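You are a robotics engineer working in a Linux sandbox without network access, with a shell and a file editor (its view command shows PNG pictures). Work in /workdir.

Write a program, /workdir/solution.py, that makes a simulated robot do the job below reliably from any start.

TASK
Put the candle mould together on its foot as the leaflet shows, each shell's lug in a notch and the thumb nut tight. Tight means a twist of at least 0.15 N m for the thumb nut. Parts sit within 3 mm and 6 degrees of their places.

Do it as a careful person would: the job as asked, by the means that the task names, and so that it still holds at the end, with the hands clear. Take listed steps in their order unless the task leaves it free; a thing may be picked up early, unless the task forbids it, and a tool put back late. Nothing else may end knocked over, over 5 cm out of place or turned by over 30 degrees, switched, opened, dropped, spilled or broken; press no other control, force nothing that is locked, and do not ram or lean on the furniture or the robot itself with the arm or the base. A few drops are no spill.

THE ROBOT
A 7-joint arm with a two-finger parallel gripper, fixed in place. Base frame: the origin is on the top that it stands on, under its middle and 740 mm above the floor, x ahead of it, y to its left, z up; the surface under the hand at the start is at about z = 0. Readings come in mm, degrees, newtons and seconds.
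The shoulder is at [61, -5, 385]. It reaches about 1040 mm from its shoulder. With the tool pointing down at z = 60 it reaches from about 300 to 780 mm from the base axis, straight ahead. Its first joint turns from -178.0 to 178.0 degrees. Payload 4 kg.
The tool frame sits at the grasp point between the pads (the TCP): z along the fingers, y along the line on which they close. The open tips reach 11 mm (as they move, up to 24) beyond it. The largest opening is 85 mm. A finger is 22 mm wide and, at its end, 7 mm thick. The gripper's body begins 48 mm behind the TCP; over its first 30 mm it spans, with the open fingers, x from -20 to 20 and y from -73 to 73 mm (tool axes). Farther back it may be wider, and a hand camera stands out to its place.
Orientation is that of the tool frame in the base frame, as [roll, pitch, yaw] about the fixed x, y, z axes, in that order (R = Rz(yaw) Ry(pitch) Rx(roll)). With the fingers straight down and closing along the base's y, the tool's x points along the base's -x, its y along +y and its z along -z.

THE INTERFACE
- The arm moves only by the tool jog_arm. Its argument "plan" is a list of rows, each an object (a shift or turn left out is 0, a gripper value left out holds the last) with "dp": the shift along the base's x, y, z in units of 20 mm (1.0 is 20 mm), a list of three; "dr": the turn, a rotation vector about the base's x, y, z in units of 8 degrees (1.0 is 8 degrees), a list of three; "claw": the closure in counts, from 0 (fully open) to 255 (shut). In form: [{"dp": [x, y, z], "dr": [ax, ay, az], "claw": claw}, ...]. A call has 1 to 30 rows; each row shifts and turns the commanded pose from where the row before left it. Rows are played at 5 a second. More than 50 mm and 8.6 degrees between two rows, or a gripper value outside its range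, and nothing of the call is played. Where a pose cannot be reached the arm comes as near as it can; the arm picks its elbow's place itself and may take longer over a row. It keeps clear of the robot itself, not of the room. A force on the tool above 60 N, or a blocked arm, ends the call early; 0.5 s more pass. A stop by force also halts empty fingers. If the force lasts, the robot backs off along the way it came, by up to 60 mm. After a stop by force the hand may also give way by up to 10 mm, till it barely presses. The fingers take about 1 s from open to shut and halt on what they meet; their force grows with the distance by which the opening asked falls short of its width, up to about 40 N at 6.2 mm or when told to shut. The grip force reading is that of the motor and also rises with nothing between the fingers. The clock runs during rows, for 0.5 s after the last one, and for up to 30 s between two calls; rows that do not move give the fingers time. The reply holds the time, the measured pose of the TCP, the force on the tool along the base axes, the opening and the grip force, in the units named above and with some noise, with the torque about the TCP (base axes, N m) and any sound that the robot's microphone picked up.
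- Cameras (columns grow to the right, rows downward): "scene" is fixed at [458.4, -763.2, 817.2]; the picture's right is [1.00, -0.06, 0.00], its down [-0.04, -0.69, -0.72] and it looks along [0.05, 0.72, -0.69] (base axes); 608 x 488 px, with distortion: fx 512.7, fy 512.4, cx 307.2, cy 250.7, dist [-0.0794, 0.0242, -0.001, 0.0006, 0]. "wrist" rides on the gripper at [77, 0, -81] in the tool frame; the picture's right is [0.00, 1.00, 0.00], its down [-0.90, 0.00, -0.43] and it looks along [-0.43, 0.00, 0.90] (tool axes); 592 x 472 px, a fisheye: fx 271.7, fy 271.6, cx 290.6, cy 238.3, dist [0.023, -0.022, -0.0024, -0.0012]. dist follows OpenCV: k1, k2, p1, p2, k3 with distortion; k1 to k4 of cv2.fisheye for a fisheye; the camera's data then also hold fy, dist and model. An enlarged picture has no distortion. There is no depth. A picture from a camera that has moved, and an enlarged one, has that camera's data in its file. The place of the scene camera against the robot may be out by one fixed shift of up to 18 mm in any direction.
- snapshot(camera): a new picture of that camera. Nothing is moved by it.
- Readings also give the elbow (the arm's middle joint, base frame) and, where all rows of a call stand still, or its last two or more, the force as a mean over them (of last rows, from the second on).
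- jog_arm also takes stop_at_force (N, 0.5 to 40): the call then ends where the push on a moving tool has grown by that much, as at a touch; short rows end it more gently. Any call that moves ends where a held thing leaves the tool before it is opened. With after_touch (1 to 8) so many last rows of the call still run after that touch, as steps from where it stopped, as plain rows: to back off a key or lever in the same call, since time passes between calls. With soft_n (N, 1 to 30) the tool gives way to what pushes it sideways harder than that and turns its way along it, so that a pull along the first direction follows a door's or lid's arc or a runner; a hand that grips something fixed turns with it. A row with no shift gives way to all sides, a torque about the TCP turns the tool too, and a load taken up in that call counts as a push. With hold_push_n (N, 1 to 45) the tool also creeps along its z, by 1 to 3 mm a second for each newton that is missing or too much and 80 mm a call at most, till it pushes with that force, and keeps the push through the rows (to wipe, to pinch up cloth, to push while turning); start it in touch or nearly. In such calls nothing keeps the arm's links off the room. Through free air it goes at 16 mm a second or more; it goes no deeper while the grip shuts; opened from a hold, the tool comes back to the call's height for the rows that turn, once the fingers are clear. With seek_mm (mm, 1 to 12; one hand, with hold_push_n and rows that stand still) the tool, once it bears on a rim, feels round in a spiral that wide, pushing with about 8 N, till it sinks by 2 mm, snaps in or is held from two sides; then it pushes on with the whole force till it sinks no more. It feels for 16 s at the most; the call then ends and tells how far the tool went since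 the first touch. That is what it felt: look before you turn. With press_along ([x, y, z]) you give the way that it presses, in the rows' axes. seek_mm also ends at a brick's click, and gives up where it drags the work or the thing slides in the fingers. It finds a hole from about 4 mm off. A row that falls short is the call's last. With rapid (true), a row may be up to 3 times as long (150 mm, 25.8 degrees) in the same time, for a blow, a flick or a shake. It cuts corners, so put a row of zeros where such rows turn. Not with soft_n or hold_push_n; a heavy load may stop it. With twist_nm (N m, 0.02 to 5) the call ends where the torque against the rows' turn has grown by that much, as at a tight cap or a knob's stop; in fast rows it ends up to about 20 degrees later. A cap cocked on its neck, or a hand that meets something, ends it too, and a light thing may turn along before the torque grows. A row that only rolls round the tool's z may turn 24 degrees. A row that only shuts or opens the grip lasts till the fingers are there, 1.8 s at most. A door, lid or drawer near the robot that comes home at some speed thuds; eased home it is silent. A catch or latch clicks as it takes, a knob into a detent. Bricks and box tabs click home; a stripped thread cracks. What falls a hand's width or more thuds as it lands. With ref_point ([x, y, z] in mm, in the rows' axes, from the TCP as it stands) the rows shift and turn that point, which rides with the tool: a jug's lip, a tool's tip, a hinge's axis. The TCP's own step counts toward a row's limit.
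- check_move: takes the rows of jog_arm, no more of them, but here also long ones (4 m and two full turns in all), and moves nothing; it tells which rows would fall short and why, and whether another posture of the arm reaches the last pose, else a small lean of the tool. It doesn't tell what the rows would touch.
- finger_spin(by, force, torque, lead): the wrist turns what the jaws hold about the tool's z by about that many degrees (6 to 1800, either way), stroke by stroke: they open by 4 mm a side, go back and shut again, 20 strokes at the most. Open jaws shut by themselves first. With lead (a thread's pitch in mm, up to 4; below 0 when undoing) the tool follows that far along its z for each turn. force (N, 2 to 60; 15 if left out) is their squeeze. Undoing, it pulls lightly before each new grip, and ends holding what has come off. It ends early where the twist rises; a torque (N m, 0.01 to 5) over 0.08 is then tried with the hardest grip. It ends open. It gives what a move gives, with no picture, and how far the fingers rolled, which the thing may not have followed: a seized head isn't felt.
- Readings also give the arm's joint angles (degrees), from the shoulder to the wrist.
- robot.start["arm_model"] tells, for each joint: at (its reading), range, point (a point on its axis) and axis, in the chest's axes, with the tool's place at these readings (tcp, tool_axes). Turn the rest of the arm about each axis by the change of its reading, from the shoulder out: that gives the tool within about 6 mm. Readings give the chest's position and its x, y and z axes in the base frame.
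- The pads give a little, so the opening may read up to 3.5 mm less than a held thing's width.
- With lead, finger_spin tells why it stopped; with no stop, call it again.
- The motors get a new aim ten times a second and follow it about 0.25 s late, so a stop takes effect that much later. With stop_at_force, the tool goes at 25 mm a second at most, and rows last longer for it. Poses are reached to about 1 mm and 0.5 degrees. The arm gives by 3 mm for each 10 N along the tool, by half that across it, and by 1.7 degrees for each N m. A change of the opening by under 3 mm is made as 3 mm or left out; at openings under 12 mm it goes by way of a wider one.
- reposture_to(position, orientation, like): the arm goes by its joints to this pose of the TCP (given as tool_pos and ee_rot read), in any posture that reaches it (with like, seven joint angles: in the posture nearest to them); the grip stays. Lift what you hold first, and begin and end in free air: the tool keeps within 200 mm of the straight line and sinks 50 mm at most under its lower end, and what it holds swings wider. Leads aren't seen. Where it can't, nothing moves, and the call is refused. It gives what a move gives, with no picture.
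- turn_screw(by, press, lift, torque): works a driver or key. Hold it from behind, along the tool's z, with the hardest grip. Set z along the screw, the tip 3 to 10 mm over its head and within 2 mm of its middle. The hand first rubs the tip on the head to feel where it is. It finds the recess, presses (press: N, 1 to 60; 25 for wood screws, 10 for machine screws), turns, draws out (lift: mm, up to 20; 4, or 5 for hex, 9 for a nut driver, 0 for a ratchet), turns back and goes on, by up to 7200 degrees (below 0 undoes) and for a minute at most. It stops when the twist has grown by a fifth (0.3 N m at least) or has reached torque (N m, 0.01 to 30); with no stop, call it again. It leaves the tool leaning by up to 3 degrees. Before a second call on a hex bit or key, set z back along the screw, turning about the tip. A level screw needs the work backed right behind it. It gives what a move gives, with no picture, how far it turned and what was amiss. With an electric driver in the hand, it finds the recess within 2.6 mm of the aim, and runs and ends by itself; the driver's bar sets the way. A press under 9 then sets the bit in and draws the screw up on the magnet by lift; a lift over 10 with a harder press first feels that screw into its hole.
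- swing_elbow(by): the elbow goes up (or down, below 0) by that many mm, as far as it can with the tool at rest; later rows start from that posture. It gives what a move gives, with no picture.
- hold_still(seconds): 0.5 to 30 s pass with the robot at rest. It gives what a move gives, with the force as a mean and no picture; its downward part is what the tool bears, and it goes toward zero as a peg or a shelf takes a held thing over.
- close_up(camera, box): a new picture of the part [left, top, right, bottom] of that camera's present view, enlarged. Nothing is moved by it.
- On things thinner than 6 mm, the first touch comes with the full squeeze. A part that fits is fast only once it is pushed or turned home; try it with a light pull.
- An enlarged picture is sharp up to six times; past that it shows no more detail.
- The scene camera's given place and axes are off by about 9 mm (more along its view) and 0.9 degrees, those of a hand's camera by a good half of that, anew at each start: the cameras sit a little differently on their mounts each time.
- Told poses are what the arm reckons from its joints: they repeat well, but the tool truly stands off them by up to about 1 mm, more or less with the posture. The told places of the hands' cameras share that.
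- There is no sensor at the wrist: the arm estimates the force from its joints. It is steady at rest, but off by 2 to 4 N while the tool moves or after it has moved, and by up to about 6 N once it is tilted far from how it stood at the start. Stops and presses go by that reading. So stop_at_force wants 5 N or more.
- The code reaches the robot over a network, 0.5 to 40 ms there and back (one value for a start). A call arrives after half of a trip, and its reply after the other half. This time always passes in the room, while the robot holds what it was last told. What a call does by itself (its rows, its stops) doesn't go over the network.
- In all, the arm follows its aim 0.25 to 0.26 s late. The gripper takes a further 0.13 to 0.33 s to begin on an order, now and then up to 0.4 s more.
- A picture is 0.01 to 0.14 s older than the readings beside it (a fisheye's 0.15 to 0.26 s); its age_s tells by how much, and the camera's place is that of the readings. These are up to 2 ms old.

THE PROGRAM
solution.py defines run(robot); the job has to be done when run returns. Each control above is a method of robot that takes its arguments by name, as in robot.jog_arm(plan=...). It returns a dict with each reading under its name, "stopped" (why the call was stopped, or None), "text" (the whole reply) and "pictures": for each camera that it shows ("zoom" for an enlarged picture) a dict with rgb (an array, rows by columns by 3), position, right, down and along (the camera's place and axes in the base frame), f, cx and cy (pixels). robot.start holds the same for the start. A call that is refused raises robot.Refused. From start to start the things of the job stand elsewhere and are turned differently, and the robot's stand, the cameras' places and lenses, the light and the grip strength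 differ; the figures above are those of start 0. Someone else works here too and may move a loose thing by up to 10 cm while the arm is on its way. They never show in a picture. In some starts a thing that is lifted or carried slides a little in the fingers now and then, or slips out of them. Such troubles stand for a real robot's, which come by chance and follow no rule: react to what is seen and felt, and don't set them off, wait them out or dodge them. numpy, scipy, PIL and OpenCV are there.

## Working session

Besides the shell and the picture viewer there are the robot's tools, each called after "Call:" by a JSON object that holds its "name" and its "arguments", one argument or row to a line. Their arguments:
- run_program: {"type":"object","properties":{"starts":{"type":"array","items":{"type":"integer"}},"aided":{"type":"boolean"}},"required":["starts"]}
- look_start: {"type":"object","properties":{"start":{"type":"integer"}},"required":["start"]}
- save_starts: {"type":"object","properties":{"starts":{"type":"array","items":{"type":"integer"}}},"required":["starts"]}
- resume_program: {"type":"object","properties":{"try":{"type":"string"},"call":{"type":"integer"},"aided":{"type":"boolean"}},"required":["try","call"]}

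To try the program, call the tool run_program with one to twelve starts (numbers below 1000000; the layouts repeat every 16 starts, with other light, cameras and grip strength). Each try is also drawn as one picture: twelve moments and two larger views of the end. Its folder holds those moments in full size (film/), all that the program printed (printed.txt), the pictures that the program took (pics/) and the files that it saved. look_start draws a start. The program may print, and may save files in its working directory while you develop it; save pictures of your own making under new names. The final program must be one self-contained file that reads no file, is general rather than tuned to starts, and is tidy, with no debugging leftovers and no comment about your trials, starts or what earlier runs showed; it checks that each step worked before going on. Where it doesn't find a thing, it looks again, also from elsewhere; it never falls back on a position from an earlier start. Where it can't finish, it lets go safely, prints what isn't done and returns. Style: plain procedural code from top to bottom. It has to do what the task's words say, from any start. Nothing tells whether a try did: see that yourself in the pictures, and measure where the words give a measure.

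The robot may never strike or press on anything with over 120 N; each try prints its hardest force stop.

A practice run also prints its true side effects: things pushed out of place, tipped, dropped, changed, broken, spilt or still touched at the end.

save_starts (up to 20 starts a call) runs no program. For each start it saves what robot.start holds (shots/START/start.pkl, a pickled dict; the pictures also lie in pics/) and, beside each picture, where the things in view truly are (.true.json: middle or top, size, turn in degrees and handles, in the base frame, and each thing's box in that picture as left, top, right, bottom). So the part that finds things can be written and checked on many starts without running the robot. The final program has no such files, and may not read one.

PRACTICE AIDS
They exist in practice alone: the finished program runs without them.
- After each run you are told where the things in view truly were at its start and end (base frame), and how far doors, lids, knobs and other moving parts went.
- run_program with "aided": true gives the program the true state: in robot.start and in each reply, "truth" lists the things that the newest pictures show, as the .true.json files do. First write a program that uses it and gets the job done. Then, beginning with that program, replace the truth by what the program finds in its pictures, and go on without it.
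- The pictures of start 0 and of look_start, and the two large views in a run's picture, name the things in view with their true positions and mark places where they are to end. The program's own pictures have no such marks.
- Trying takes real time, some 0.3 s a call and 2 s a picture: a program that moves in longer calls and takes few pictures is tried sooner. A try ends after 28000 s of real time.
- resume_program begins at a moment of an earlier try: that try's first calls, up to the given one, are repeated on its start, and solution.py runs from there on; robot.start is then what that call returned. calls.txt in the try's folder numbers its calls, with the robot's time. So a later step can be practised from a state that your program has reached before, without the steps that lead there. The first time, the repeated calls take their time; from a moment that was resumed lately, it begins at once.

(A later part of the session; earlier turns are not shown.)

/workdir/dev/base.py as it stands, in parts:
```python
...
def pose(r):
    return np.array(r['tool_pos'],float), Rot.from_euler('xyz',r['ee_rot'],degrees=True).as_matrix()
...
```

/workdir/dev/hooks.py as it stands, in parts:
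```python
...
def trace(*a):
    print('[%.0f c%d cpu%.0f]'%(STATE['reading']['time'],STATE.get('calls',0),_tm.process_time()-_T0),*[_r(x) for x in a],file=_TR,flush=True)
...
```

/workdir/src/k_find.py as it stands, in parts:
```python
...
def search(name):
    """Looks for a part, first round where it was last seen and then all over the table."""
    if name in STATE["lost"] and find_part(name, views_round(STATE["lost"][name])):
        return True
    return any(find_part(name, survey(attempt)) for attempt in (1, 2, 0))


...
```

```bash
cd /workdir && cat > dev/tr.sh <<'EOF'
#!/bin/bash
# tr.sh RUN START [from-regex] [to-regex]
awk -v a="${3:-saved found}" -v b="${4:-NEVER}" '$0~a{f=1} f{print} f&&$0~b{exit}' /workdir/runs/$1_start$2/trace.txt | sed 's/STOPPED jog_arm stopped in row \([0-9]*\): the force on the tool changed.*/STOPF \1/; s/stopped in row \([0-9]*\): the force on the tool changed.*/SF/; s/; the commanded pose.*//; s/ cpu[0-9]*\]/]/; s/, / /g; s/ None$//' | cut -c1-${W:-170}
EOF
chmod +x dev/tr.sh; for s in 0 3 12; do echo == $s; dev/tr.sh 013 $s "saved found" "saved plug" | grep -v "inspect\|spots\|STOPF" | awk '!/feel/ || /SF/ || /\] .*\[.* [2-9]\.[0-9]*\] \[/ || /\] .*\[.* [1-9][0-9]\.[0-9]*\] \[/' | head -42; done
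```

```text
== 0
[206 c106] saved found
[206 c106] plan plug None 7.74 45 38.8 [62.74 56.49 0.0 90.41 -150.02 -72.12 22.71] [51.74 39.29 0.0 109.55 -151.44 -71.04 20.48]
[223 c114] part plug [0.89] 0.89 [0.37 -0.62 -0.14] [369.26 202.33 0.71] 105.02
[226 c116] part plug [0.85] 0.86 [0.02 -0.1 -0.28] [369.29 202.23 0.43] 105.01
[231 c119] gripped 32.1 39.9 [-0.2 0.1 2.5]
[235 c122] in hand plug 0.77 [-0.13 -0.07 1.16] [0.01 0.21 -0.11] w 32.1 39.7
[240 c127] foot [0.58] [0.03 -0.27 0.52] 61.53 tip [379.27 10.14 162.86]
[242 c129] in hand plug 0.83 [0.05 -0.02 -0.08] [0.11 -0.05 -0.01] w 32.1 39.8
[262 c140]   feel [0.1 -0.46 6.27] [-1.2 -2.3 0.1] SF
[268 c144] in hand plug 0.85 [0.44 -0.01 -1.2] [-0.0 -0.01 -0.0] w 38.8 39.8
[272 c149] foot [0.65] [-0.08 -0.02 0.22] 61.37 tip [379.05 10.17 163.08]
[275 c151] in hand plug 0.86 [0.0 -0.01 0.0] [-0.0 0.04 0.0] w 38.8 39.9
[295 c162]   feel [0.09 -0.06 7.22] [0.7 -3.0 0.8] SF
[300 c166] in hand plug 0.86 [0.0 -0.01 0.03] [0.0 0.31 0.02] w 38.8 40.1
[305 c171] foot [0.64] [-0.31 0.12 -0.12] 61.1 tip [378.77 10.27 162.96]
[308 c173] in hand plug 0.88 [0.01 -0.01 -0.01] [0.0 0.03 0.01] w 38.8 39.8
[328 c184]   feel [0.04 -0.71 8.15] [-1.2 -3.9 1.8] SF
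[332 c187] in hand plug 0.89 [0.03 0.01 0.01] [-0.0 0.26 -0.03] w 38.8 40.0
[338 c193] foot [0.66] [-0.34 1.77 0.23] 61.19 tip [378.37 12.06 163.18]
[340 c195] in hand plug 0.88 [0.0 -0.0 0.0] [-0.0 0.01 -0.0] w 38.8 40.0
[360 c206]   feel [0.24 0.2 7.7] [0.7 -1.9 0.3] SF
[364 c209] in hand plug 0.88 [-0.0 0.0 0.04] [-0.0 0.4 -0.0] w 38.8 39.9
[370 c215] foot [0.64] [-0.22 -0.03 -0.21] 61.09 tip [378.22 11.98 162.97]
[373 c217] in hand plug 0.88 [0.01 -0.0 -0.0] [0.0 0.02 0.03] w 38.8 39.7
[393 c228]   feel [0.45 -0.12 7.4] [3.3 -2.2 0.2] SF
[397 c231] in hand plug 0.87 [-0.05 -0.01 -0.0] [0.01 -0.17 0.05] w 38.8 39.9
[403 c237] foot [0.63] [-1.96 -0.58 0.2] 59.46 tip [376.27 11.39 163.17]
[406 c239] in hand plug 0.85 [0.01 0.01 -0.01] [-0.0 0.0 -0.01] w 38.8 39.6
[426 c250]   feel [-0.31 -0.48 7.82] [1.4 -3.7 -3.4] SF
[437 c257] in hand plug 0.83 [0.03 -0.01 0.0] [-0.01 0.31 -0.09] w 38.8 39.1
[465 c275] plan plug None 6.37 45 38.8 [80.1 52.29 0.0 104.32 -115.63 -51.37 30.34] [58.85 35.04 0.0 120.71 -145.81 -63.7 19.18]
[478 c281] part plug [0.75] 0.76 [0.17 -0.44 0.14] [400.09 380.75 0.77] 164.99
[480 c283] part plug [0.74] 0.75 [-0.01 -0.05 0.1] [400.08 380.7 0.87] 164.99
[485 c286] gripped 32.1 39.7 [-2.3 -2.3 0.8]
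[488 c289] in hand plug 0.73 [-0.83 0.38 1.59] [-0.52 0.33 1.22] w 32.1 39.6
[494 c294] foot [0.65] [1.06 0.63 -0.02] 60.32 tip [377.25 12.18 163.14]
[497 c296] in hand plug 0.81 [-0.14 0.01 0.13] [-0.35 -0.33 0.14] w 32.1 40.3
[517 c307]   feel [0.36 0.11 5.29] [0.0 -1.8 -3.1] SF
[521 c310] in hand plug 0.85 [0.53 0.01 -1.19] [-0.05 0.11 -0.37] w 38.4 39.9
[526 c315] foot [0.65] [0.01 0.2 -0.05] 60.33 tip [377.27 12.26 163.09]
[529 c317] in hand plug 0.84 [-0.01 0.0 0.02] [-0.0 0.03 -0.02] w 38.4 39.9
[549 c328]   feel [0.32 -0.48 7.52] [-0.3 -2.2 -0.5] SF
== 3
[186 c100] saved found
[186 c100] plan plug None 6.41 45 38.8 [30.74 50.5 0.0 111.25 119.38 -51.91 -22.62] [2.99 48.76 0.0 85.84 150.0 -82.11 -30.2]
[202 c107] part plug [0.93] 0.93 [-0.54 -0.43 0.55] [230.77 408.37 5.7] -45.01
[204 c109] part plug [0.54] 0.01 [0.01 -0.01 0.08] [230.78 408.36 5.77] -45.01
[268 c146] plan plug None 6.6 45 38.8 [35.8 50.5 0.0 111.19 102.33 -46.06 -25.69] [-4.38 43.66 0.0 98.37 144.34 -73.14 -30.45]
[284 c154] part plug [0.94] 0.94 [-0.5 -0.06 0.02] [266.65 483.08 5.68] -60.01
[286 c156] part plug [0.9] 0.93 [-0.05 0.13 -0.27] [266.6 483.2 5.4] -60.02
[292 c159] gripped 32.0 44.4 [0.7 -0.4 1.6]
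[295 c162] in hand plug 0.85 [-0.05 0.23 1.35] [-1.03 0.22 1.54] w 32.0 44.3
[301 c167] foot [0.65] [-0.81 -0.42 0.57] 153.59 tip [322.49 212.07 162.76]
[304 c169] in hand plug 0.83 [-0.02 -0.0 -0.02] [-0.87 -0.25 0.8] w 32.0 45.1
[324 c180]   feel [-0.19 0.72 5.87] [0.3 0.3 10.8]
[328 c183] in hand plug 0.91 [0.44 0.08 -1.19] [-0.06 0.1 -0.46] w 38.3 44.3
[333 c188] foot [0.68] [0.36 -0.35 0.78] 154.11 tip [322.76 211.79 163.55]
[335 c190] in hand plug 0.9 [0.06 0.03 -0.06] [-0.01 0.01 -0.04] w 38.3 44.5
[352 c199]   feel [0.17 0.23 4.6] [2.5 -1.1 11.6]
[356 c202] in hand plug 0.89 [-0.01 -0.0 0.02] [-0.03 0.53 -0.21] w 38.3 44.9
[361 c207] foot [0.62] [-0.94 -0.56 -0.39] 153.7 tip [321.89 211.15 163.16]
[364 c209] in hand plug 0.89 [0.01 0.0 -0.0] [-0.0 0.02 -0.04] w 38.3 44.9
[381 c218]   feel [-0.02 0.22 4.35] [0.6 2.0 11.4]
[385 c221] in hand plug 0.91 [0.01 -0.0 0.07] [0.01 1.25 0.07] w 38.3 45.3
[390 c226] foot [0.74] [-0.21 -2.19 0.2] 153.94 tip [321.75 208.91 163.36]
[393 c228] in hand plug 0.91 [0.02 -0.01 -0.02] [0.0 -0.02 0.02] w 38.3 44.4
[404 c237]   feel [0.07 -0.83 8.57] [0.5 0.0 -1.4] SF
[408 c241] in hand plug 0.9 [0.01 -0.0 -0.01] [0.0 -0.0 0.02] w 38.3 44.5
[413 c247] foot [0.71] [-0.13 -0.02 -0.64] 154.07 tip [321.67 208.92 162.72]
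[416 c249] in hand plug 0.9 [-0.01 -0.0 0.01] [-0.0 -0.03 -0.02] w 38.3 44.4
[427 c258]   feel [0.12 -0.86 10.61] [0.3 0.2 -0.1] SF
[431 c262] in hand plug 0.91 [0.02 0.01 -0.05] [-0.0 -0.17 -0.01] w 38.3 45.0
[435 c267] foot [0.69] [0.17 0.1 0.07] 154.0 tip [321.74 209.04 162.79]
[438 c269] in hand plug 0.9 [-0.0 0.01 0.0] [-0.01 -0.01 -0.07] w 38.3 44.6
[458 c280]   feel [0.2 0.18 5.65] [5.4 0.3 10.3]
[471 c287] in hand plug 0.94 [-0.04 -0.01 0.01] [-0.0 0.19 -0.03] w 38.3 44.7
[500 c305] plan plug None 6.71 45 38.8 [-56.37 53.38 0.0 100.32 111.14 -49.18 -35.74] [-4.59 43.57 0.0 98.34 144.76 -73.42 -30.14]
[513 c311] part plug [0.93] 0.93 [-0.41 0.66 0.34] [559.36 -260.24 0.98] -150.0
[515 c313] part plug [0.79] 0.81 [0.23 0.09 -0.71] [559.59 -260.14 0.27] -150.01
[521 c316] gripped 32.0 44.7 [-1.1 -0.6 2.8]
[524 c319] in hand plug 0.88 [-0.26 -0.16 1.11] [0.7 0.18 -0.99] w 32.0 43.9
[535 c326] foot [0.73] [-2.69 -1.49 0.8] 153.12 tip [319.07 207.53 163.59]
[538 c328] in hand plug 0.84 [0.02 -0.04 -0.04] [0.33 -0.12 -0.07] w 32.0 45.2
[558 c339]   feel [-0.3 0.78 4.16] [-1.4 0.6 9.4]
[562 c342] in hand plug 0.89 [0.43 -0.02 -1.14] [0.04 0.06 0.29] w 38.3 44.3
== 12
[216 c111] saved found
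[216 c111] plan plug None 6.7 45 38.8 [35.41 56.48 0.0 90.48 -122.08 -56.21 40.75] [31.85 46.2 0.0 92.08 -158.25 -82.73 20.39]
[230 c117] part plug [0.92] 0.92 [-0.15 -0.42 0.29] [620.63 67.89 0.41] 119.97
[233 c119] part plug [0.84] 0.9 [-0.11 -0.02 0.19] [620.52 67.86 0.59] 119.98
[239 c122] gripped 32.8 32.1 [2.7 1.0 0.3]
[242 c125] in hand plug 0.89 [-0.26 0.94 1.05] [0.21 0.35 -0.3] w 32.8 32.6
[248 c130] foot [0.68] [-0.42 -0.7 0.21] 48.22 tip [386.97 -42.36 162.55]
[251 c132] in hand plug 0.88 [-1.41 -0.06 0.08] [0.05 1.34 0.2] w 32.8 32.3
[270 c143]   feel [-0.06 0.14 7.75] [3.1 -1.1 3.2] SF
[275 c146] in hand plug 0.89 [0.19 -0.01 -0.75] [0.02 0.04 0.12] w 37.9 34.5
[280 c152] foot [0.67] [-1.13 0.96 0.72] 47.32 tip [385.89 -41.39 163.27]
[283 c154] in hand plug 0.83 [-1.15 0.06 -0.23] [0.0 2.82 -0.14] w 37.9 35.5
[303 c165]   feel [-1.11 -1.72 9.2] [3.4 -2.8 2.8] SF
[307 c168] in hand plug 0.85 [-0.66 -0.05 0.17] [0.01 1.8 0.07] w 37.9 35.2
[314 c172] in hand plug 0.87 [-0.01 -0.0 -0.01] [0.02 -0.06 0.12] w 37.9 34.6
[346 c191] plan plug None 6.45 45 38.8 [80.28 55.06 0.0 94.89 -151.26 -70.16 19.84] [31.59 46.43 0.0 91.47 -158.63 -83.36 20.17]
[356 c196] part plug [0.92] 0.92 [0.19 -0.35 0.52] [279.98 259.95 0.33] 119.98
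[358 c198] part plug [0.76] 0.91 [-0.16 0.02 0.3] [279.82 259.97 0.63] 119.98
[364 c201] gripped 32.8 32.4 [2.2 0.0 2.3]
[367 c204] in hand plug 0.91 [-0.37 -0.33 0.94] [0.06 0.32 0.0] w 32.8 32.0
[373 c209] foot [0.68] [-0.08 -0.33 -0.47] 47.3 tip [385.78 -41.67 162.8]
[376 c211] in hand plug 0.87 [-0.0 0.0 -0.03] [0.02 -0.09 -0.06] w 32.8 32.2
[396 c222]   feel [-0.33 0.35 7.55] [1.9 -0.3 3.0] SF
[400 c225] in hand plug 0.84 [0.15 -0.01 -0.73] [0.02 -0.01 0.08] w 37.9 34.5
[405 c230] foot [0.64] [-0.12 -0.19 -0.44] 47.35 tip [385.57 -41.94 162.36]
[408 c232] in hand plug 0.85 [0.06 0.03 -0.11] [-0.01 0.04 -0.05] w 37.9 34.5
[427 c243]   feel [0.14 0.67 8.22] [2.8 1.3 2.1] SF
[431 c246] in hand plug 0.84 [-0.01 0.0 -0.03] [-0.0 -0.1 -0.01] w 37.9 34.2
[437 c252] foot [0.68] [-0.5 -0.48 0.68] 46.99 tip [385.2 -42.32 163.04]
[440 c254] in hand plug 0.85 [-0.02 -0.0 0.02] [0.0 -0.02 -0.01] w 37.9 34.9
[460 c265]   feel [0.12 -0.26 7.17] [1.4 0.9 1.2] SF
[464 c268] in hand plug 0.84 [0.0 -0.0 0.0] [0.0 0.06 0.01] w 37.9 35.1
[469 c273] foot [0.65] [-0.12 0.03 -0.3] 46.8 tip [385.1 -42.4 162.74]
[472 c275] in hand plug 0.84 [-3.93 0.01 1.57] [-0.01 -0.89 -0.05] w 37.9 34.8
[492 c286]   feel [0.06 0.61 8.5] [3.1 1.2 4.0] SF
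[496 c289] in hand plug 0.87 [-0.06 0.01 0.03] [-0.0 -0.11 -0.01] w 37.9 34.6
[502 c295] foot [0.66] [-0.09 0.11 0.42] 46.74 tip [384.99 -42.19 163.16]
[505 c297] in hand plug 0.84 [-0.01 -0.0 0.01] [0.0 -0.03 0.02] w 37.9 34.8
[525 c308]   feel [0.34 0.16 7.3] [3.2 0.0 0.8] SF
[529 c311] in hand plug 0.84 [-0.01 0.01 -0.02] [-0.0 -0.1 -0.02] w 37.9 34.5
[535 c317] foot [0.66] [-0.21 0.18 -0.04] 46.92 tip [384.8 -41.99 163.12]
[537 c319] in hand plug 0.84 [0.0 -0.0 -0.0] [0.0 -0.0 0.01] w 37.9 34.9
```

```bash
cd /workdir && for s in 0 3 4 5 6 15 11 2; do echo == $s; dev/tr.sh 013 $s "saved found" "saved plug" | grep -v "inspect\|spots" | tail -7 | head -6; done; for s in 5 6 15; do echo == $s;  dev/tr.sh 013 $s "saved found" "saved plug" | grep -v "STOPF" | grep -A6 "plan plug" | grep -v "in hand\|spots\|foot" | head -24; done
```

```text
== 0
[796 c494] STOPF 9
[800 c496]   feel [0.03 -0.3 2.07] [1.1 -5.6 5.6]
[808 c500] STOPF 16
[810 c501] STOPF 7
[810 c501]   feel [0.13 0.54 11.18] [0.0 -0.1 0.5] SF
[822 c509] CHECK plug [0.74 0.74 0.74 0.31] [-1.03 0.34 -0.05] lean 0.25 yaw 0.01
== 3
[958 c597]   feel [0.19 0.47 0.79] [-0.7 0.8 0.4]
[961 c598]   feel [0.17 0.57 1.29] [2.4 1.4 5.3]
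[969 c602] STOPF 15
[971 c603] STOPF 8
[971 c603]   feel [-0.02 -0.16 11.86] [1.2 0.5 0.2] SF
[982 c610] CHECK plug [0.74 0.74 0.74 0.23] [-0.65 -0.33 0.08] lean 0.13 yaw -0.0
== 4
[2086 c1365]   feel [0.66 -0.97 0.61] [0.6 1.7 2.0]
[2089 c1366]   feel [0.42 -0.42 1.01] [2.7 0.6 3.3]
[2097 c1370] STOPF 14
[2099 c1371] STOPF 7
[2099 c1371]   feel [0.5 -0.15 12.75] [0.3 3.2 1.9] SF
[2109 c1378] CHECK plug [0.79 0.8 0.8 0.78] [-0.23 -0.77 2.69] lean 0.17 yaw -0.0
== 5
[1645 c1043]   feel [0.09 -0.03 0.36] [1.5 1.3 1.5]
[1648 c1044]   feel [0.1 0.09 1.76] [2.4 -1.3 6.8]
[1656 c1048] STOPF 16
[1658 c1049] STOPF 7
[1658 c1049]   feel [0.27 0.04 10.55] [3.2 2.1 3.3] SF
[1676 c1058] CHECK plug [0.83 0.83 0.83 0.24] [-1.04 -0.31 -0.4] lean 0.29 yaw 0.0
== 6
[990 c604]   feel [-0.15 0.38 -0.32] [0.9 3.0 2.3]
[993 c605]   feel [0.24 0.28 1.28] [-0.8 3.5 4.6]
[1002 c609] STOPF 16
[1004 c610] STOPF 7
[1004 c610]   feel [0.56 0.1 12.05] [1.9 2.3 1.9] SF
[1023 c619] CHECK plug [0.79 0.79 0.79 0.3] [0.22 0.09 0.09] lean 0.35 yaw 0.0
== 15
[489 c283] STOPF 9
[492 c285]   feel [-0.11 0.31 1.01] [1.5 -0.3 7.0]
[500 c289] STOPF 16
[502 c290] STOPF 8
[502 c290]   feel [0.3 -0.84 11.47] [0.9 -0.2 4.7] SF
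[515 c298] CHECK plug [0.71 0.71 0.7 0.31] [-0.41 0.15 0.85] lean 0.21 yaw 0.0
== 11
[522 c300]   feel [0.35 0.54 -0.15] [-0.9 2.2 -1.7]
[524 c301]   feel [0.06 0.16 1.85] [-0.3 2.7 2.6]
[532 c305] STOPF 15
[534 c306] STOPF 7
[534 c306]   feel [0.46 0.02 12.53] [0.0 4.3 1.7] SF
[554 c315] CHECK plug [0.87 0.87 0.86 0.33] [0.27 0.3 0.29] lean 0.04 yaw 0.0
== 2
[785 c451] STOPF 8
[788 c453]   feel [0.41 -0.49 1.9] [-0.3 -1.2 6.1]
[797 c457] STOPF 17
[799 c458] STOPF 7
[799 c458]   feel [-0.07 -0.03 9.92] [-2.1 -2.3 0.1] SF
[820 c468] CHECK plug [0.85 0.84 0.84 0.28] [-0.44 0.55 -0.45] lean 0.34 yaw -0.0
== 5
[196 c105] plan plug None 7.11 45 38.8 [65.92 48.32 0.0 123.3 -103.99 -46.47 11.55] [37.43 36.39 0.0 117.44 -157.2 -68.5 13.99]
[210 c111] part plug [0.94] 0.94 [-0.48 -0.14 0.56] [440.77 193.4 5.71] 150.01
[212 c113] part plug [0.92] 0.92 [-0.01 0.03 0.27] [440.76 193.43 5.98] 150.01
[216 c115]   feel [-0.07 -0.31 -0.22] [2.1 1.7 0.5]
[218 c116] gripped 32.5 38.5 [2.1 2.2 3.7]
--
[448 c271] plan plug None 6.98 45 38.8 [26.88 53.38 0.0 100.5 -111.41 -49.32 35.45] [37.69 36.39 0.0 117.3 -157.3 -68.66 13.87]
[461 c278] part plug [0.91] 0.91 [0.12 -0.34 0.46] [620.28 -19.24 1.31] 120.01
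[464 c280] part plug [0.9] 0.91 [0.02 -0.09 -0.3] [620.31 -19.33 1.01] 120.01
[467 c282]   feel [-0.17 -0.13 -0.36] [-0.1 0.7 2.7]
[469 c283] gripped 31.8 41.1 [-0.6 1.0 3.7]
--
[696 c437] plan plug None 7.09 45 38.8 [26.73 53.35 0.0 100.59 -111.23 -49.24 35.39] [39.31 36.44 0.0 117.83 -157.06 -67.99 13.78]
[710 c444] part plug [0.91] 0.91 [0.15 -0.05 0.18] [620.54 -20.32 0.88] 120.01
[713 c446] part plug [0.86] 0.9 [-0.17 0.22 0.67] [620.37 -20.1 1.55] 120.01
[716 c448]   feel [0.75 -0.39 0.02] [3.2 0.7 0.2]
[718 c449] gripped 31.5 40.8 [2.5 1.4 1.8]
[742 c465] inspect plug [620.0 -16.0] 0 1 0.84 [620.45 -20.75 0.38] 0.0 loose 0.84 0.01
[742 c465] plan plug None 7.31 45 38.8 [26.67 53.34 0.0 100.62 -111.17 -49.21 35.38] [39.31 36.44 0.0 117.83 -157.06 -67.99 13.78]
[756 c471] part plug [0.91] 0.91 [-0.12 -0.18 0.72] [620.33 -20.93 1.11] 120.01
[758 c473] part plug [0.85] 0.9 [0.06 0.1 0.21] [620.39 -20.83 1.31] 120.01
[762 c475]   feel [0.22 0.32 0.94] [0.3 0.8 0.6]
[764 c476] gripped 31.5 40.7 [0.1 1.5 2.0]
[787 c492] inspect plug [620.0 -16.0] 0 1 0.86 [620.8 -20.61 1.09] 0.0 loose 0.86 0.02
== 6
[198 c104] plan plug None 8.28 45 38.8 [-31.61 48.6 0.0 120.93 129.3 -51.08 -11.47] [-60.17 44.16 0.0 97.08 151.07 -77.19 -25.34]
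[212 c110] part plug [0.89] 0.89 [0.38 0.63 0.55] [378.0 77.28 0.39] -90.0
[215 c112] part plug [0.83] 0.86 [-0.03 0.17 -0.4] [377.97 77.45 -0.01] -90.0
[218 c114]   feel [0.13 0.04 0.37] [1.0 2.1 2.3]
[220 c115] gripped 32.3 42.2 [2.2 1.8 2.3]
--
[301 c168] plan plug None 6.72 45 38.8 [-104.07 53.43 0.0 100.2 101.65 -44.0 -37.99] [-60.15 44.13 0.0 97.11 151.02 -77.21 -25.31]
[313 c174] part plug [0.89] 0.89 [-0.03 -0.66 -0.24] [180.0 -599.35 0.14] 149.99
[316 c176] part plug [0.85] 0.8 [0.03 -0.03 -0.11] [180.02 -599.38 0.02] 149.99
[319 c178]   feel [0.03 0.53 -0.04] [-0.9 2.0 0.4]
[321 c179] gripped 32.8 36.1 [-2.2 1.3 3.8]
--
[564 c337] plan plug None 6.72 45 38.8 [-104.18 53.48 0.0 100.02 101.87 -44.07 -38.17] [-60.29 44.09 0.0 97.24 150.96 -77.13 -25.29]
[578 c343] part plug [0.88] 0.88 [0.19 -0.58 -0.36] [179.13 -599.89 0.24] 149.99
[580 c345] part plug [0.79] 0.77 [0.0 -0.1 -0.18] [179.13 -599.99 0.06] 149.98
[584 c347]   feel [0.62 0.48 0.3] [-3.3 0.9 -1.4]
[586 c348] gripped 32.8 35.1 [-3.8 1.5 -0.5]
--
[762 c463] plan plug None 6.71 45 38.8 [-104.16 53.46 0.0 100.05 101.84 -44.05 -38.14] [-60.53 44.02 0.0 97.5 150.91 -76.89 -25.26]
[778 c469] part plug [0.89] 0.89 [0.26 -0.5 -0.8] [179.31 -599.66 0.44] 149.99
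[780 c471] part plug [0.53] 0.03 [0.02 -0.01 -0.12] [179.33 -599.68 0.32] 149.99
[802 c485] inspect plug [184.0 -656.0] 0 1 0.58 [188.51 -671.2 0.39] -0.01 loose 0.6 0.89
[802 c485] inspect plug [184.0 -656.0] 99.5 1 0.21 [174.21 -659.14 22.72] 141.85 loose 0.21 98.45
[802 c485] inspect plug [184.0 -656.0] 180 1 0.27 [183.74 -671.03 25.79] -180.0 loose 0.3 172.97
== 15
[253 c135] plan plug None 9.57 45 38.8 [25.85 49.53 0.0 115.85 158.79 -58.48 -7.41] [-44.35 58.48 0.0 62.85 151.96 -94.85 -34.67]
[273 c142] part plug [0.89] 0.89 [-0.49 -0.36 0.1] [147.25 174.32 5.64] 0.01
[275 c144] part plug [0.52] 0.02 [0.0 -0.0 0.01] [147.25 174.32 5.65] 0.02
[303 c160] inspect plug [216.0 104.0] 0 1 0.82 [214.67 103.98 4.56] -0.01 loose 0.82 0.1
[303 c160] plan plug None 7.42 58 38.8 [-29.34 57.11 0.0 120.98 149.94 -59.64 -1.16] [-62.09 56.03 0.0 86.3 136.5 -83.48 -29.79]
[323 c169] part plug [0.92] 0.92 [-0.62 0.43 0.7] [214.05 104.41 5.26] -60.01
[326 c171] part plug [0.87] 0.92 [0.22 -0.22 0.62] [214.28 104.19 5.88] -60.0
[329 c173]   feel [0.07 -0.1 0.21] [0.9 -1.3 0.6]
[331 c174] gripped 33.2 40.7 [1.0 -1.9 2.1]
```

```bash
cd /workdir && dev/tr.sh 013 2 "saved found" | grep -v "inspect\|spots\|STOPF\|feel\|in hand" | tail -42; echo; dev/tr.sh 013 7 "saved found" | grep -v "inspect\|spots\|STOPF\|feel\|in hand" | head -14
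```

```text
[399 c190] part plug [0.77] 0.9 [-0.01 -0.31 0.93] [585.46 232.05 7.18] -105.04
[405 c193] gripped 32.7 36.0 [-1.4 -1.4 1.6]
[416 c202] foot [0.68] [-0.47 -0.25 1.7] 135.91 tip [248.16 -29.63 164.85]
[474 c238] plan plug None 7.82 45 38.8 [9.86 48.85 0.0 119.46 119.89 -49.96 -14.4] [-23.64 45.97 35.0 103.3 146.12 -88.1 3.08]
[487 c244] part plug [0.9] 0.91 [0.08 -0.13 0.31] [299.01 300.48 1.75] -60.04
[490 c246] part plug [0.87] 0.89 [-0.04 0.13 -0.31] [298.98 300.61 1.44] -60.05
[495 c249] gripped 32.7 36.3 [0.2 -1.1 2.2]
[505 c257] foot [0.68] [-0.5 -0.96 -0.08] 136.07 tip [247.67 -30.66 164.77]
[538 c279] foot [0.55] [-0.43 -1.33 0.86] 136.23 tip [247.18 -31.93 165.64]
[571 c301] foot [0.65] [-0.23 0.74 -1.5] 136.36 tip [246.98 -31.22 164.13]
[594 c322] foot [0.66] [0.26 -0.63 1.25] 136.28 tip [247.33 -31.93 165.38]
[617 c342] foot [0.68] [0.03 0.31 -0.35] 136.33 tip [247.33 -31.63 165.03]
[640 c362] foot [0.61] [-0.33 0.04 0.03] 136.33 tip [246.96 -31.51 165.07]
[700 c399] plan plug None 7.81 45 38.8 [9.82 48.88 0.0 119.3 120.03 -50.05 -14.54] [-23.67 46.08 35.0 102.99 146.39 -88.29 3.29]
[714 c405] part plug [0.91] 0.91 [0.18 -0.57 0.51] [299.95 299.91 1.49] -60.03
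[717 c407] part plug [0.88] 0.89 [0.09 -0.07 0.39] [300.04 299.84 1.88] -60.05
[722 c410] gripped 32.7 36.2 [-1.9 -1.5 0.7]
[732 c418] foot [0.66] [-1.65 -1.6 0.18] 136.47 tip [245.32 -33.16 165.25]
[765 c440] foot [0.65] [-0.07 -0.08 -0.28] 136.4 tip [245.29 -33.21 164.96]
[820 c468] CHECK plug [0.85 0.84 0.84 0.28] [-0.44 0.55 -0.45] lean 0.34 yaw -0.0
[820 c468] saved plug
[820 c468] plan first shell None 5.33 30 45.9 [3.43 48.41 0.0 88.08 -46.87 34.64 92.87] [-47.41 31.82 -35.0 102.36 2.46 77.54 147.76]
[836 c473] part first shell [0.86] 0.9 [-0.46 0.11 0.47] [689.19 198.2 1.61] 59.19
[838 c475] part first shell [0.9] 0.92 [-0.08 0.14 0.13] [689.11 198.34 1.75] 59.12
[843 c478] gripped 46.0 35.3 [-2.7 0.1 0.2]
[855 c487] foot [0.7] [-0.85 -0.14 0.58] 136.3 tip [244.75 -32.95 165.55]
[888 c504] CHECK first shell [0.68 0.67 0.37 0.2] [-0.07 -0.66 -1.57] lean 0.43 yaw -0.43
[888 c504] saved first_shell
[888 c504] plan second shell None 13.12 12 45.9 [-0.13 38.08 0.0 103.16 -10.65 48.26 146.18] [-15.99 11.27 0.0 119.65 -6.45 60.29 156.04]
[900 c509] part second shell [0.81] 0.84 [-0.83 0.17 1.09] [445.43 63.05 2.39] -40.87
[902 c511] part second shell [0.81] 0.88 [-0.11 0.21 -0.14] [445.32 63.26 2.25] -40.86
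[908 c514] gripped 44.8 34.9 [-1.5 -0.9 -1.3]
[912 c518] STOPPED reposture_to the held thing left the tool
[912 c518] TEXT ['heard: thud']
[914 c519] LOST 0.0 22.2 [358.73 -11.55 150.9]
[930 c530] plan second shell 0 5.39 -25 45.9 [37.78 59.35 0.0 114.51 -132.27 -64.64 -7.9] [67.69 38.48 0.0 108.75 -132.28 -31.9 -108.68]
[959 c535] part second shell [0.73] 0.73 [-1.15 1.0 0.15] [345.73 -188.71 24.44] 15.3
[962 c537] part second shell [0.56] 0.68 [0.01 -0.15 -0.4] [345.74 -188.86 24.04] 22.49
[967 c540] gripped 46.0 35.9 [2.0 1.7 -3.3]
[978 c544] STOPPED reposture_to the held thing left the tool
[978 c544] TEXT ['heard: thud']
[978 c544] saved failed

[196 c107] saved found
[196 c107] plan plug None 8.85 45 38.8 [75.62 71.3 0.0 50.54 29.72 93.22 -143.48] [84.27 55.2 35.0 79.99 -8.21 93.1 -148.5]
[208 c114] part plug [0.77] 0.77 [-0.08 -0.37 0.19] [359.65 409.56 0.55] 120.01
[211 c116] part plug [0.72] 0.77 [-0.06 -0.12 -0.22] [359.59 409.45 0.33] 120.01
[216 c119] gripped 34.4 23.6 [-1.4 -1.3 2.7]
[225 c127] foot [0.67] [-0.23 -0.49 0.12] 35.23 tip [280.47 187.06 162.74]
[259 c149] foot [0.64] [-0.43 0.53 0.81] 34.95 tip [280.11 187.55 163.56]
[293 c172] foot [0.66] [-0.01 0.02 -0.31] 35.02 tip [280.05 187.55 163.25]
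[327 c195] foot [0.65] [-0.01 0.45 0.08] 35.11 tip [280.05 187.99 163.33]
[361 c218] foot [0.67] [-0.15 -0.31 -0.42] 35.23 tip [279.85 187.76 162.91]
[394 c240] foot [0.58] [-1.0 -0.11 -0.57] 34.4 tip [278.97 187.65 162.34]
[468 c280] plan plug None 6.59 45 38.8 [-64.17 52.13 0.0 104.78 102.6 -45.37 -32.78] [-7.55 40.64 0.0 106.2 146.12 -70.62 -25.61]
[480 c286] part plug [0.92] 0.92 [0.31 -0.01 0.62] [521.45 -339.46 0.4] -165.0
[483 c288] part plug [0.87] 0.83 [0.08 0.0 -0.16] [521.53 -339.46 0.23] -165.01
```

```bash
cd /workdir && dev/tr.sh 013 6 "saved first_shell" | grep -v "spots\|STOPF" | cut -c1-150 | head -70
```

```text
[1101 c661] saved first_shell
[1101 c661] plan second shell None 9.13 0 45.9 [1.41 44.11 0.0 87.89 -0.0 48.06 7.09] [-56.06 14.74 -35.0 117.1 10.72 51.18 79.86]
[1108 c666] part second shell [0.79] 0.79 [-0.17 0.07 -0.23] [598.46 16.34 -0.24] -171.25
[1110 c668] part second shell [0.77] 0.8 [-0.09 -0.04 0.09] [598.37 16.3 -0.14] -171.3
[1114 c670]   feel [-0.12 -0.12 0.19] [-0.7 1.6 -0.4]
[1116 c671] gripped 45.1 41.4 [-1.1 1.7 -1.3]
[1118 c673] STOPPED jog_arm stopped in row 4: the held thing left the tool
[1119 c674] TEXT ['heard: thud']
[1119 c674] LOST 0.0 33.8 [598.91 16.23 54.45]
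[1138 c686] inspect second shell [704.0 -40.0] 0 1 0.14 [701.74 -69.45 0.5] 48.27 loose 0.15 2.48
[1138 c686] inspect second shell [704.0 -40.0] 0 7 0.19 [677.77 -44.72 0.21] 40.66 loose 0.23 3.26
[1138 c686] inspect second shell [704.0 -40.0] 95.4 7 0.17 [679.77 -9.61 32.83] 132.99 loose 0.2 96.89
[1138 c686] inspect second shell [704.0 -40.0] -90 7 0.49 [687.91 -11.57 -0.46] 122.94 loose 0.5 89.73
[1138 c686] plan second shell 0 7.65 90 45.9 [-6.9 70.07 0.0 35.38 0.03 74.52 -40.3] [3.15 79.3 0.0 110.31 86.9 -90.53 9.6]
[1168 c691] part second shell [0.61] 0.63 [-0.0 -0.66 -0.1] [687.91 -12.23 -0.56] 80.83
[1170 c693] part second shell [0.55] 0.61 [-0.53 0.71 -0.36] [687.38 -11.52 -0.92] -67.09
[1174 c695]   feel [-0.47 0.33 -0.99] [-0.4 -0.3 -0.4]
[1176 c696] gripped 44.3 40.5 [-0.6 0.1 -0.7]
[1179 c698] STOPPED jog_arm stopped in row 8: the held thing left the tool
[1179 c698] TEXT ['heard: thud']
[1180 c699] TEXT ['heard: thud']
[1180 c699] LOST 0.0 34.0 [687.59 -11.48 109.88]
[1207 c712] inspect second shell [320.0 -448.0] 0 1 0.06 [306.72 -422.44 0.09] -105.91 loose 0.06 0.92
[1207 c712] inspect second shell [320.0 -448.0] 0 7 0.16 [347.47 -406.65 0.46] -135.41 loose 0.2 1.84
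[1207 c712] inspect second shell [320.0 -448.0] 95.4 7 0.2 [355.0 -447.5 33.37] -45.35 loose 0.2 97.64
[1207 c712] inspect second shell [320.0 -448.0] -90 7 0.21 [280.0 -446.02 0.73] 48.14 loose 0.23 91.74
[1234 c715] no route
[1239 c719] inspect second shell [388.0 -392.0] 0 1 0.02 [402.78 -373.82 0.28] -89.45 loose 0.02 1.88
[1239 c719] inspect second shell [388.0 -392.0] 0 7 0.02 [400.43 -361.64 0.44] -149.61 loose 0.02 1.51
[1239 c719] inspect second shell [388.0 -392.0] 95.4 7 0.16 [444.6 -341.36 33.39] 18.46 loose 0.24 97.68
[1239 c719] inspect second shell [388.0 -392.0] -90 7 0.13 [357.68 -393.41 2.2] 101.79 loose 0.14 89.94
[1261 c725] inspect second shell [84.0 -292.0] 0 1 0.1 [99.74 -282.57 4.12] -163.88 loose 0.1 1.68
[1261 c725] inspect second shell [84.0 -292.0] 0 7 0.2 [44.49 -302.41 5.02] 81.86 loose 0.21 4.08
[1261 c725] inspect second shell [84.0 -292.0] 95.4 7 0.11 [96.75 -216.56 39.54] 44.03 loose 0.12 98.68
[1261 c725] inspect second shell [84.0 -292.0] -90 7 0.11 [84.52 -241.15 5.92] -123.47 loose 0.12 91.45
[1302 c732] inspect second shell [556.0 -356.0] 0 1 0.34 [574.43 -382.12 -0.27] 134.98 loose 0.33 6.51
[1302 c732] inspect second shell [556.0 -356.0] 0 7 0.34 [574.43 -382.12 -0.27] 134.98 loose 0.33 6.51
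[1302 c732] inspect second shell [556.0 -356.0] 95.4 7 0.31 [538.41 -390.29 33.77] -134.59 loose 0.29 90.05
[1302 c732] inspect second shell [556.0 -356.0] -90 7 0.2 [563.53 -392.83 1.11] -64.4 loose 0.19 86.97
[1365 c758] inspect second shell [308.0 -164.0] 0 1 0.05 [316.97 -175.63 0.44] 91.22 loose 0.08 8.99
[1365 c758] inspect second shell [308.0 -164.0] 0 7 0.16 [318.89 -106.13 13.29] -87.25 loose 0.19 3.57
[1365 c758] inspect second shell [308.0 -164.0] 95.4 7 0.15 [244.42 -140.12 33.3] 150.72 loose 0.16 99.92
[1365 c758] inspect second shell [308.0 -164.0] -90 7 0.13 [275.67 -170.68 14.28] -123.65 loose 0.15 93.02
[1390 c764] inspect second shell [72.0 -140.0] 0 1 0.07 [69.48 -158.29 2.16] 6.34 loose 0.07 1.19
[1390 c764] inspect second shell [72.0 -140.0] 0 7 0.07 [72.23 -174.51 0.73] -0.59 loose 0.08 1.98
[1390 c764] inspect second shell [72.0 -140.0] 95.4 7 0.16 [16.4 -217.58 29.93] -134.13 loose 0.19 96.67
[1390 c764] inspect second shell [72.0 -140.0] -90 7 0.1 [129.82 -186.38 1.33] 144.29 loose 0.13 87.18
[1431 c772] inspect second shell [484.0 -428.0] 0 1 0.0 [469.0 -428.0 0.42] 0.0 loose 0.0 0.0
[1431 c772] inspect second shell [484.0 -428.0] 0 7 0.34 [503.26 -426.87 0.56] -32.06 loose 0.0 0.0
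[1431 c772] inspect second shell [484.0 -428.0] 95.4 7 0.36 [445.58 -488.15 33.41] -134.53 loose 0.35 99.95
[1431 c772] inspect second shell [484.0 -428.0] -90 7 0.11 [424.06 -473.19 0.49] -179.52 loose 0.21 86.62
[1452 c779] inspect second shell [4.0 -400.0] 0 1 0.11 [14.66 -369.05 1.19] -119.43 loose 0.12 2.42
[1452 c779] inspect second shell [4.0 -400.0] 0 7 0.13 [29.89 -386.23 -1.59] 119.81 loose 0.16 2.48
[1452 c779] inspect second shell [4.0 -400.0] 95.4 7 0.14 [2.69 -345.13 32.41] 134.38 loose 0.13 99.03
[1452 c779] inspect second shell [4.0 -400.0] -90 7 0.14 [60.75 -320.17 1.77] -80.07 loose 0.17 94.82
[1514 c804] inspect second shell [288.0 -156.0] 0 1 0.09 [303.33 -123.61 0.4] -102.13 loose 0.11 1.57
[1514 c804] inspect second shell [288.0 -156.0] 0 7 0.2 [316.08 -104.31 14.69] -88.85 loose 0.22 0.67
[1514 c804] inspect second shell [288.0 -156.0] 95.4 7 0.13 [243.1 -139.62 33.31] 150.59 loose 0.14 95.79
[1514 c804] inspect second shell [288.0 -156.0] -90 7 0.14 [360.56 -149.61 12.53] -37.19 loose 0.16 85.51
[1542 c811] inspect second shell [-172.0 -56.0] 0 1 0.07 [-195.13 -49.05 0.58] 50.1 loose 0.1 2.88
[1542 c811] inspect second shell [-172.0 -56.0] 0 7 0.1 [-190.68 -10.19 0.64] -45.14 loose 0.14 1.53
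[1542 c811] inspect second shell [-172.0 -56.0] 95.4 7 0.11 [-126.71 21.1 32.57] 45.28 loose 0.11 96.63
[1542 c811] inspect second shell [-172.0 -56.0] -90 7 0.09 [-108.53 -84.7 0.64] 137.57 loose 0.1 92.62
[1583 c818] inspect second shell [280.0 -388.0] 0 1 0.06 [290.21 -408.91 -0.04] 167.61 loose 0.07 4.14
[1583 c818] inspect second shell [280.0 -388.0] 0 7 0.07 [308.1 -347.68 1.66] -148.85 loose 0.08 2.5
[1583 c818] inspect second shell [280.0 -388.0] 95.4 7 0.07 [264.3 -419.95 33.43] -134.21 loose 0.08 96.47
[1583 c818] inspect second shell [280.0 -388.0] -90 7 0.07 [316.37 -332.92 0.63] 69.85 loose 0.08 89.85
[1620 c824] inspect second shell [24.0 -316.0] 0 1 0.13 [27.44 -308.28 5.55] -116.51 loose 0.13 1.47
[1620 c824] inspect second shell [24.0 -316.0] 0 7 0.17 [29.38 -308.4 5.96] 55.67 loose 0.16 2.53
[1620 c824] inspect second shell [24.0 -316.0] 95.4 7 0.17 [57.52 -349.8 37.01] -46.21 loose 0.26 90.36
```

```bash
cd /workdir && cat > dev/s1.py <<'EOF'
import re,sys,glob,ast
import numpy as np
run=sys.argv[1]
for d in sorted(glob.glob('/workdir/runs/%s_start*'%run),key=lambda x:int(x.split('start')[1])):
    out=[];first=True;n=0
    for l in open(d+'/trace.txt'):
        t=l.split()[0][1:]
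        if 'gripped' in l: first=True; g=l.split('gripped')[1].split()[:2]
        m=re.search(r'in hand (.*?) ([\d.]+) (\[.*?\]) (\[.*?\]) w ([\d.]+)',l)
        if m:
            n+=1
            a,b=np.array(ast.literal_eval(m[3])),np.array(ast.literal_eval(m[4]))
            if np.linalg.norm(a)>(2.5 if first else 1.5) or np.linalg.norm(b)>2: out.append('%s %s%s %s %s s%s'%(t,m[1],'*' if first else '',a.round(1).tolist(),b.round(1).tolist(),m[2]))
            first=False
        if 'LOST' in l: out.append(t+' LOST')
    print(d.split('/')[-1],n,'|'.join(out).replace(', ',' '))
EOF
python3 dev/s1.py 013; dev/tr.sh 013 2 "NEVERX" ; head -40 runs/013_start2/trace.txt | grep -v inspect | cut -c1-200 | grep "calib\|foot"
```

```text
013_start0 49 
013_start2 25 440 plug [1.7 0.0 -3.4] [-0.0 -0.0 -0.1] s0.87|620 plug [-2.9 -0.0 1.0] [0.0 -1.7 0.3] s0.88|768 plug [-2.9 -0.0 1.0] [-0.0 -2.6 -0.0] s0.88|914 LOST
013_start3 58 1367 thumb nut* [-0.1 -0.2 0.5] [0.1 -3.8 0.3] s0.7
013_start4 132 
013_start5 86 
013_start6 40 263 plug [-1.4 -0.0 -1.0] [0.0 1.6 0.0] s0.86|272 plug [-1.5 0.0 0.2] [-0.0 3.1 -0.2] s0.83|534 plug [-2.0 0.0 -0.2] [-0.0 4.3 -0.2] s0.81|700 plug [-2.4 -0.0 -0.7] [-0.0 4.9 -0.2] s0.84|1119 LOST|1180 LOST
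013_start7 122 
013_start8 8 249 plug* [-4.3 0.8 3.5] [0.2 -0.7 -0.4] s0.85|257 plug [0.4 -0.0 -0.8] [0.0 -2.0 0.0] s0.78|291 plug [-3.7 -0.0 2.0] [-0.0 -1.3 0.1] s0.86|382 LOST
013_start10 23 643 wick bar [1.1 0.2 -1.8] [0.2 0.9 -0.0] s0.84
013_start11 36 1022 wick bar* [-1.7 -0.7 2.4] [-0.0 -1.2 0.3] s0.84|1032 wick bar [1.5 -0.8 -2.0] [0.0 1.3 0.0] s0.88
013_start12 22 283 plug [-1.2 0.1 -0.2] [0.0 2.8 -0.1] s0.83|472 plug [-3.9 0.0 1.6] [-0.0 -0.9 -0.0] s0.84|568 plug [-1.8 0.0 0.5] [0.0 -3.2 0.1] s0.9|631 plug [-1.2 -0.0 -0.1] [0.1 2.9 -0.2] s0.85|662 LOST
013_start15 30 
[25 c19 cpu10] foot [[[332.0, 32.0], 42.0, 0.89], [[464.0, -236.0], 45.0, 0.15], [[56.0, -68.0], 0.0, 0.12]]
[42 c23 cpu10] calibration view 330 15 0 0.61 [328.17, 25.05, 0.79]
[46 c26 cpu11] calibration view 300 40 90 0.58 [326.93, 30.65, 8.28]
[48 c29 cpu11] calibration view 250 50 120 0.07 [341.97, 32.8, -12.2]
[54 c32 cpu12] calibration view 330 45 215 0.07 [352.35, 36.36, 3.62]
[58 c35 cpu12] calibration view 250 46 270 0.06 [347.58, 37.33, -4.79]
[61 c38 cpu13] calibration view 230 25 340 0.07 [305.14, 27.92, 0.49]
[89 c58 cpu27] foot [[[328.0, 28.0], 42.0, 0.49], [[468.0, -240.0], 45.0, 0.16], [[696.0, -4.0], 48.0, 0.14]]
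[111 c62 cpu28] calibration view 330 15 0 0.05 [354.74, 16.83, -3.12]
[115 c65 cpu28] calibration view 300 40 90 0.06 [313.85, 40.42, -10.94]
[118 c68 cpu29] calibration view 250 50 120 0.07 [346.66, 26.15, -11.33]
[124 c71 cpu30] calibration view 330 45 215 0.06 [344.84, 35.26, 13.21]
[127 c74 cpu30] calibration view 250 46 270 0.05 [326.93, 45.9, 14.33]
[131 c77 cpu31] calibration view 230 25 340 0.07 [302.43, 23.99, 8.99]
[156 c96 cpu56] foot [[[248.0, -28.0], 45.0, 0.5], [[468.0, -240.0], 45.0, 0.16], [[696.0, -4.0], 48.0, 0.14]]
[188 c100 cpu56] calibration view 330 15 0 0.66 [247.5, -33.01, 9.38]
[192 c103 cpu57] calibration view 300 40 90 0.58 [248.37, -27.33, 1.05]
[195 c106 cpu58] calibration view 250 50 120 0.54 [247.64, -29.52, -0.05]
[203 c109 cpu58] calibration view 330 45 215 0.55 [247.33, -27.87, 1.68]
[206 c112 cpu59] calibration view 250 46 270 0.5 [248.23, -24.67, -3.09]
[210 c115 cpu59] calibration view 230 25 340 0.6 [247.47, -28.41, -0.64]
[210 c115 cpu61] calibrated [0.43, 0.48] [74.75, 2.47, -76.37] [0.99, 0.52, 0.01] [247.94, -28.56, 1.16] 135.7
```

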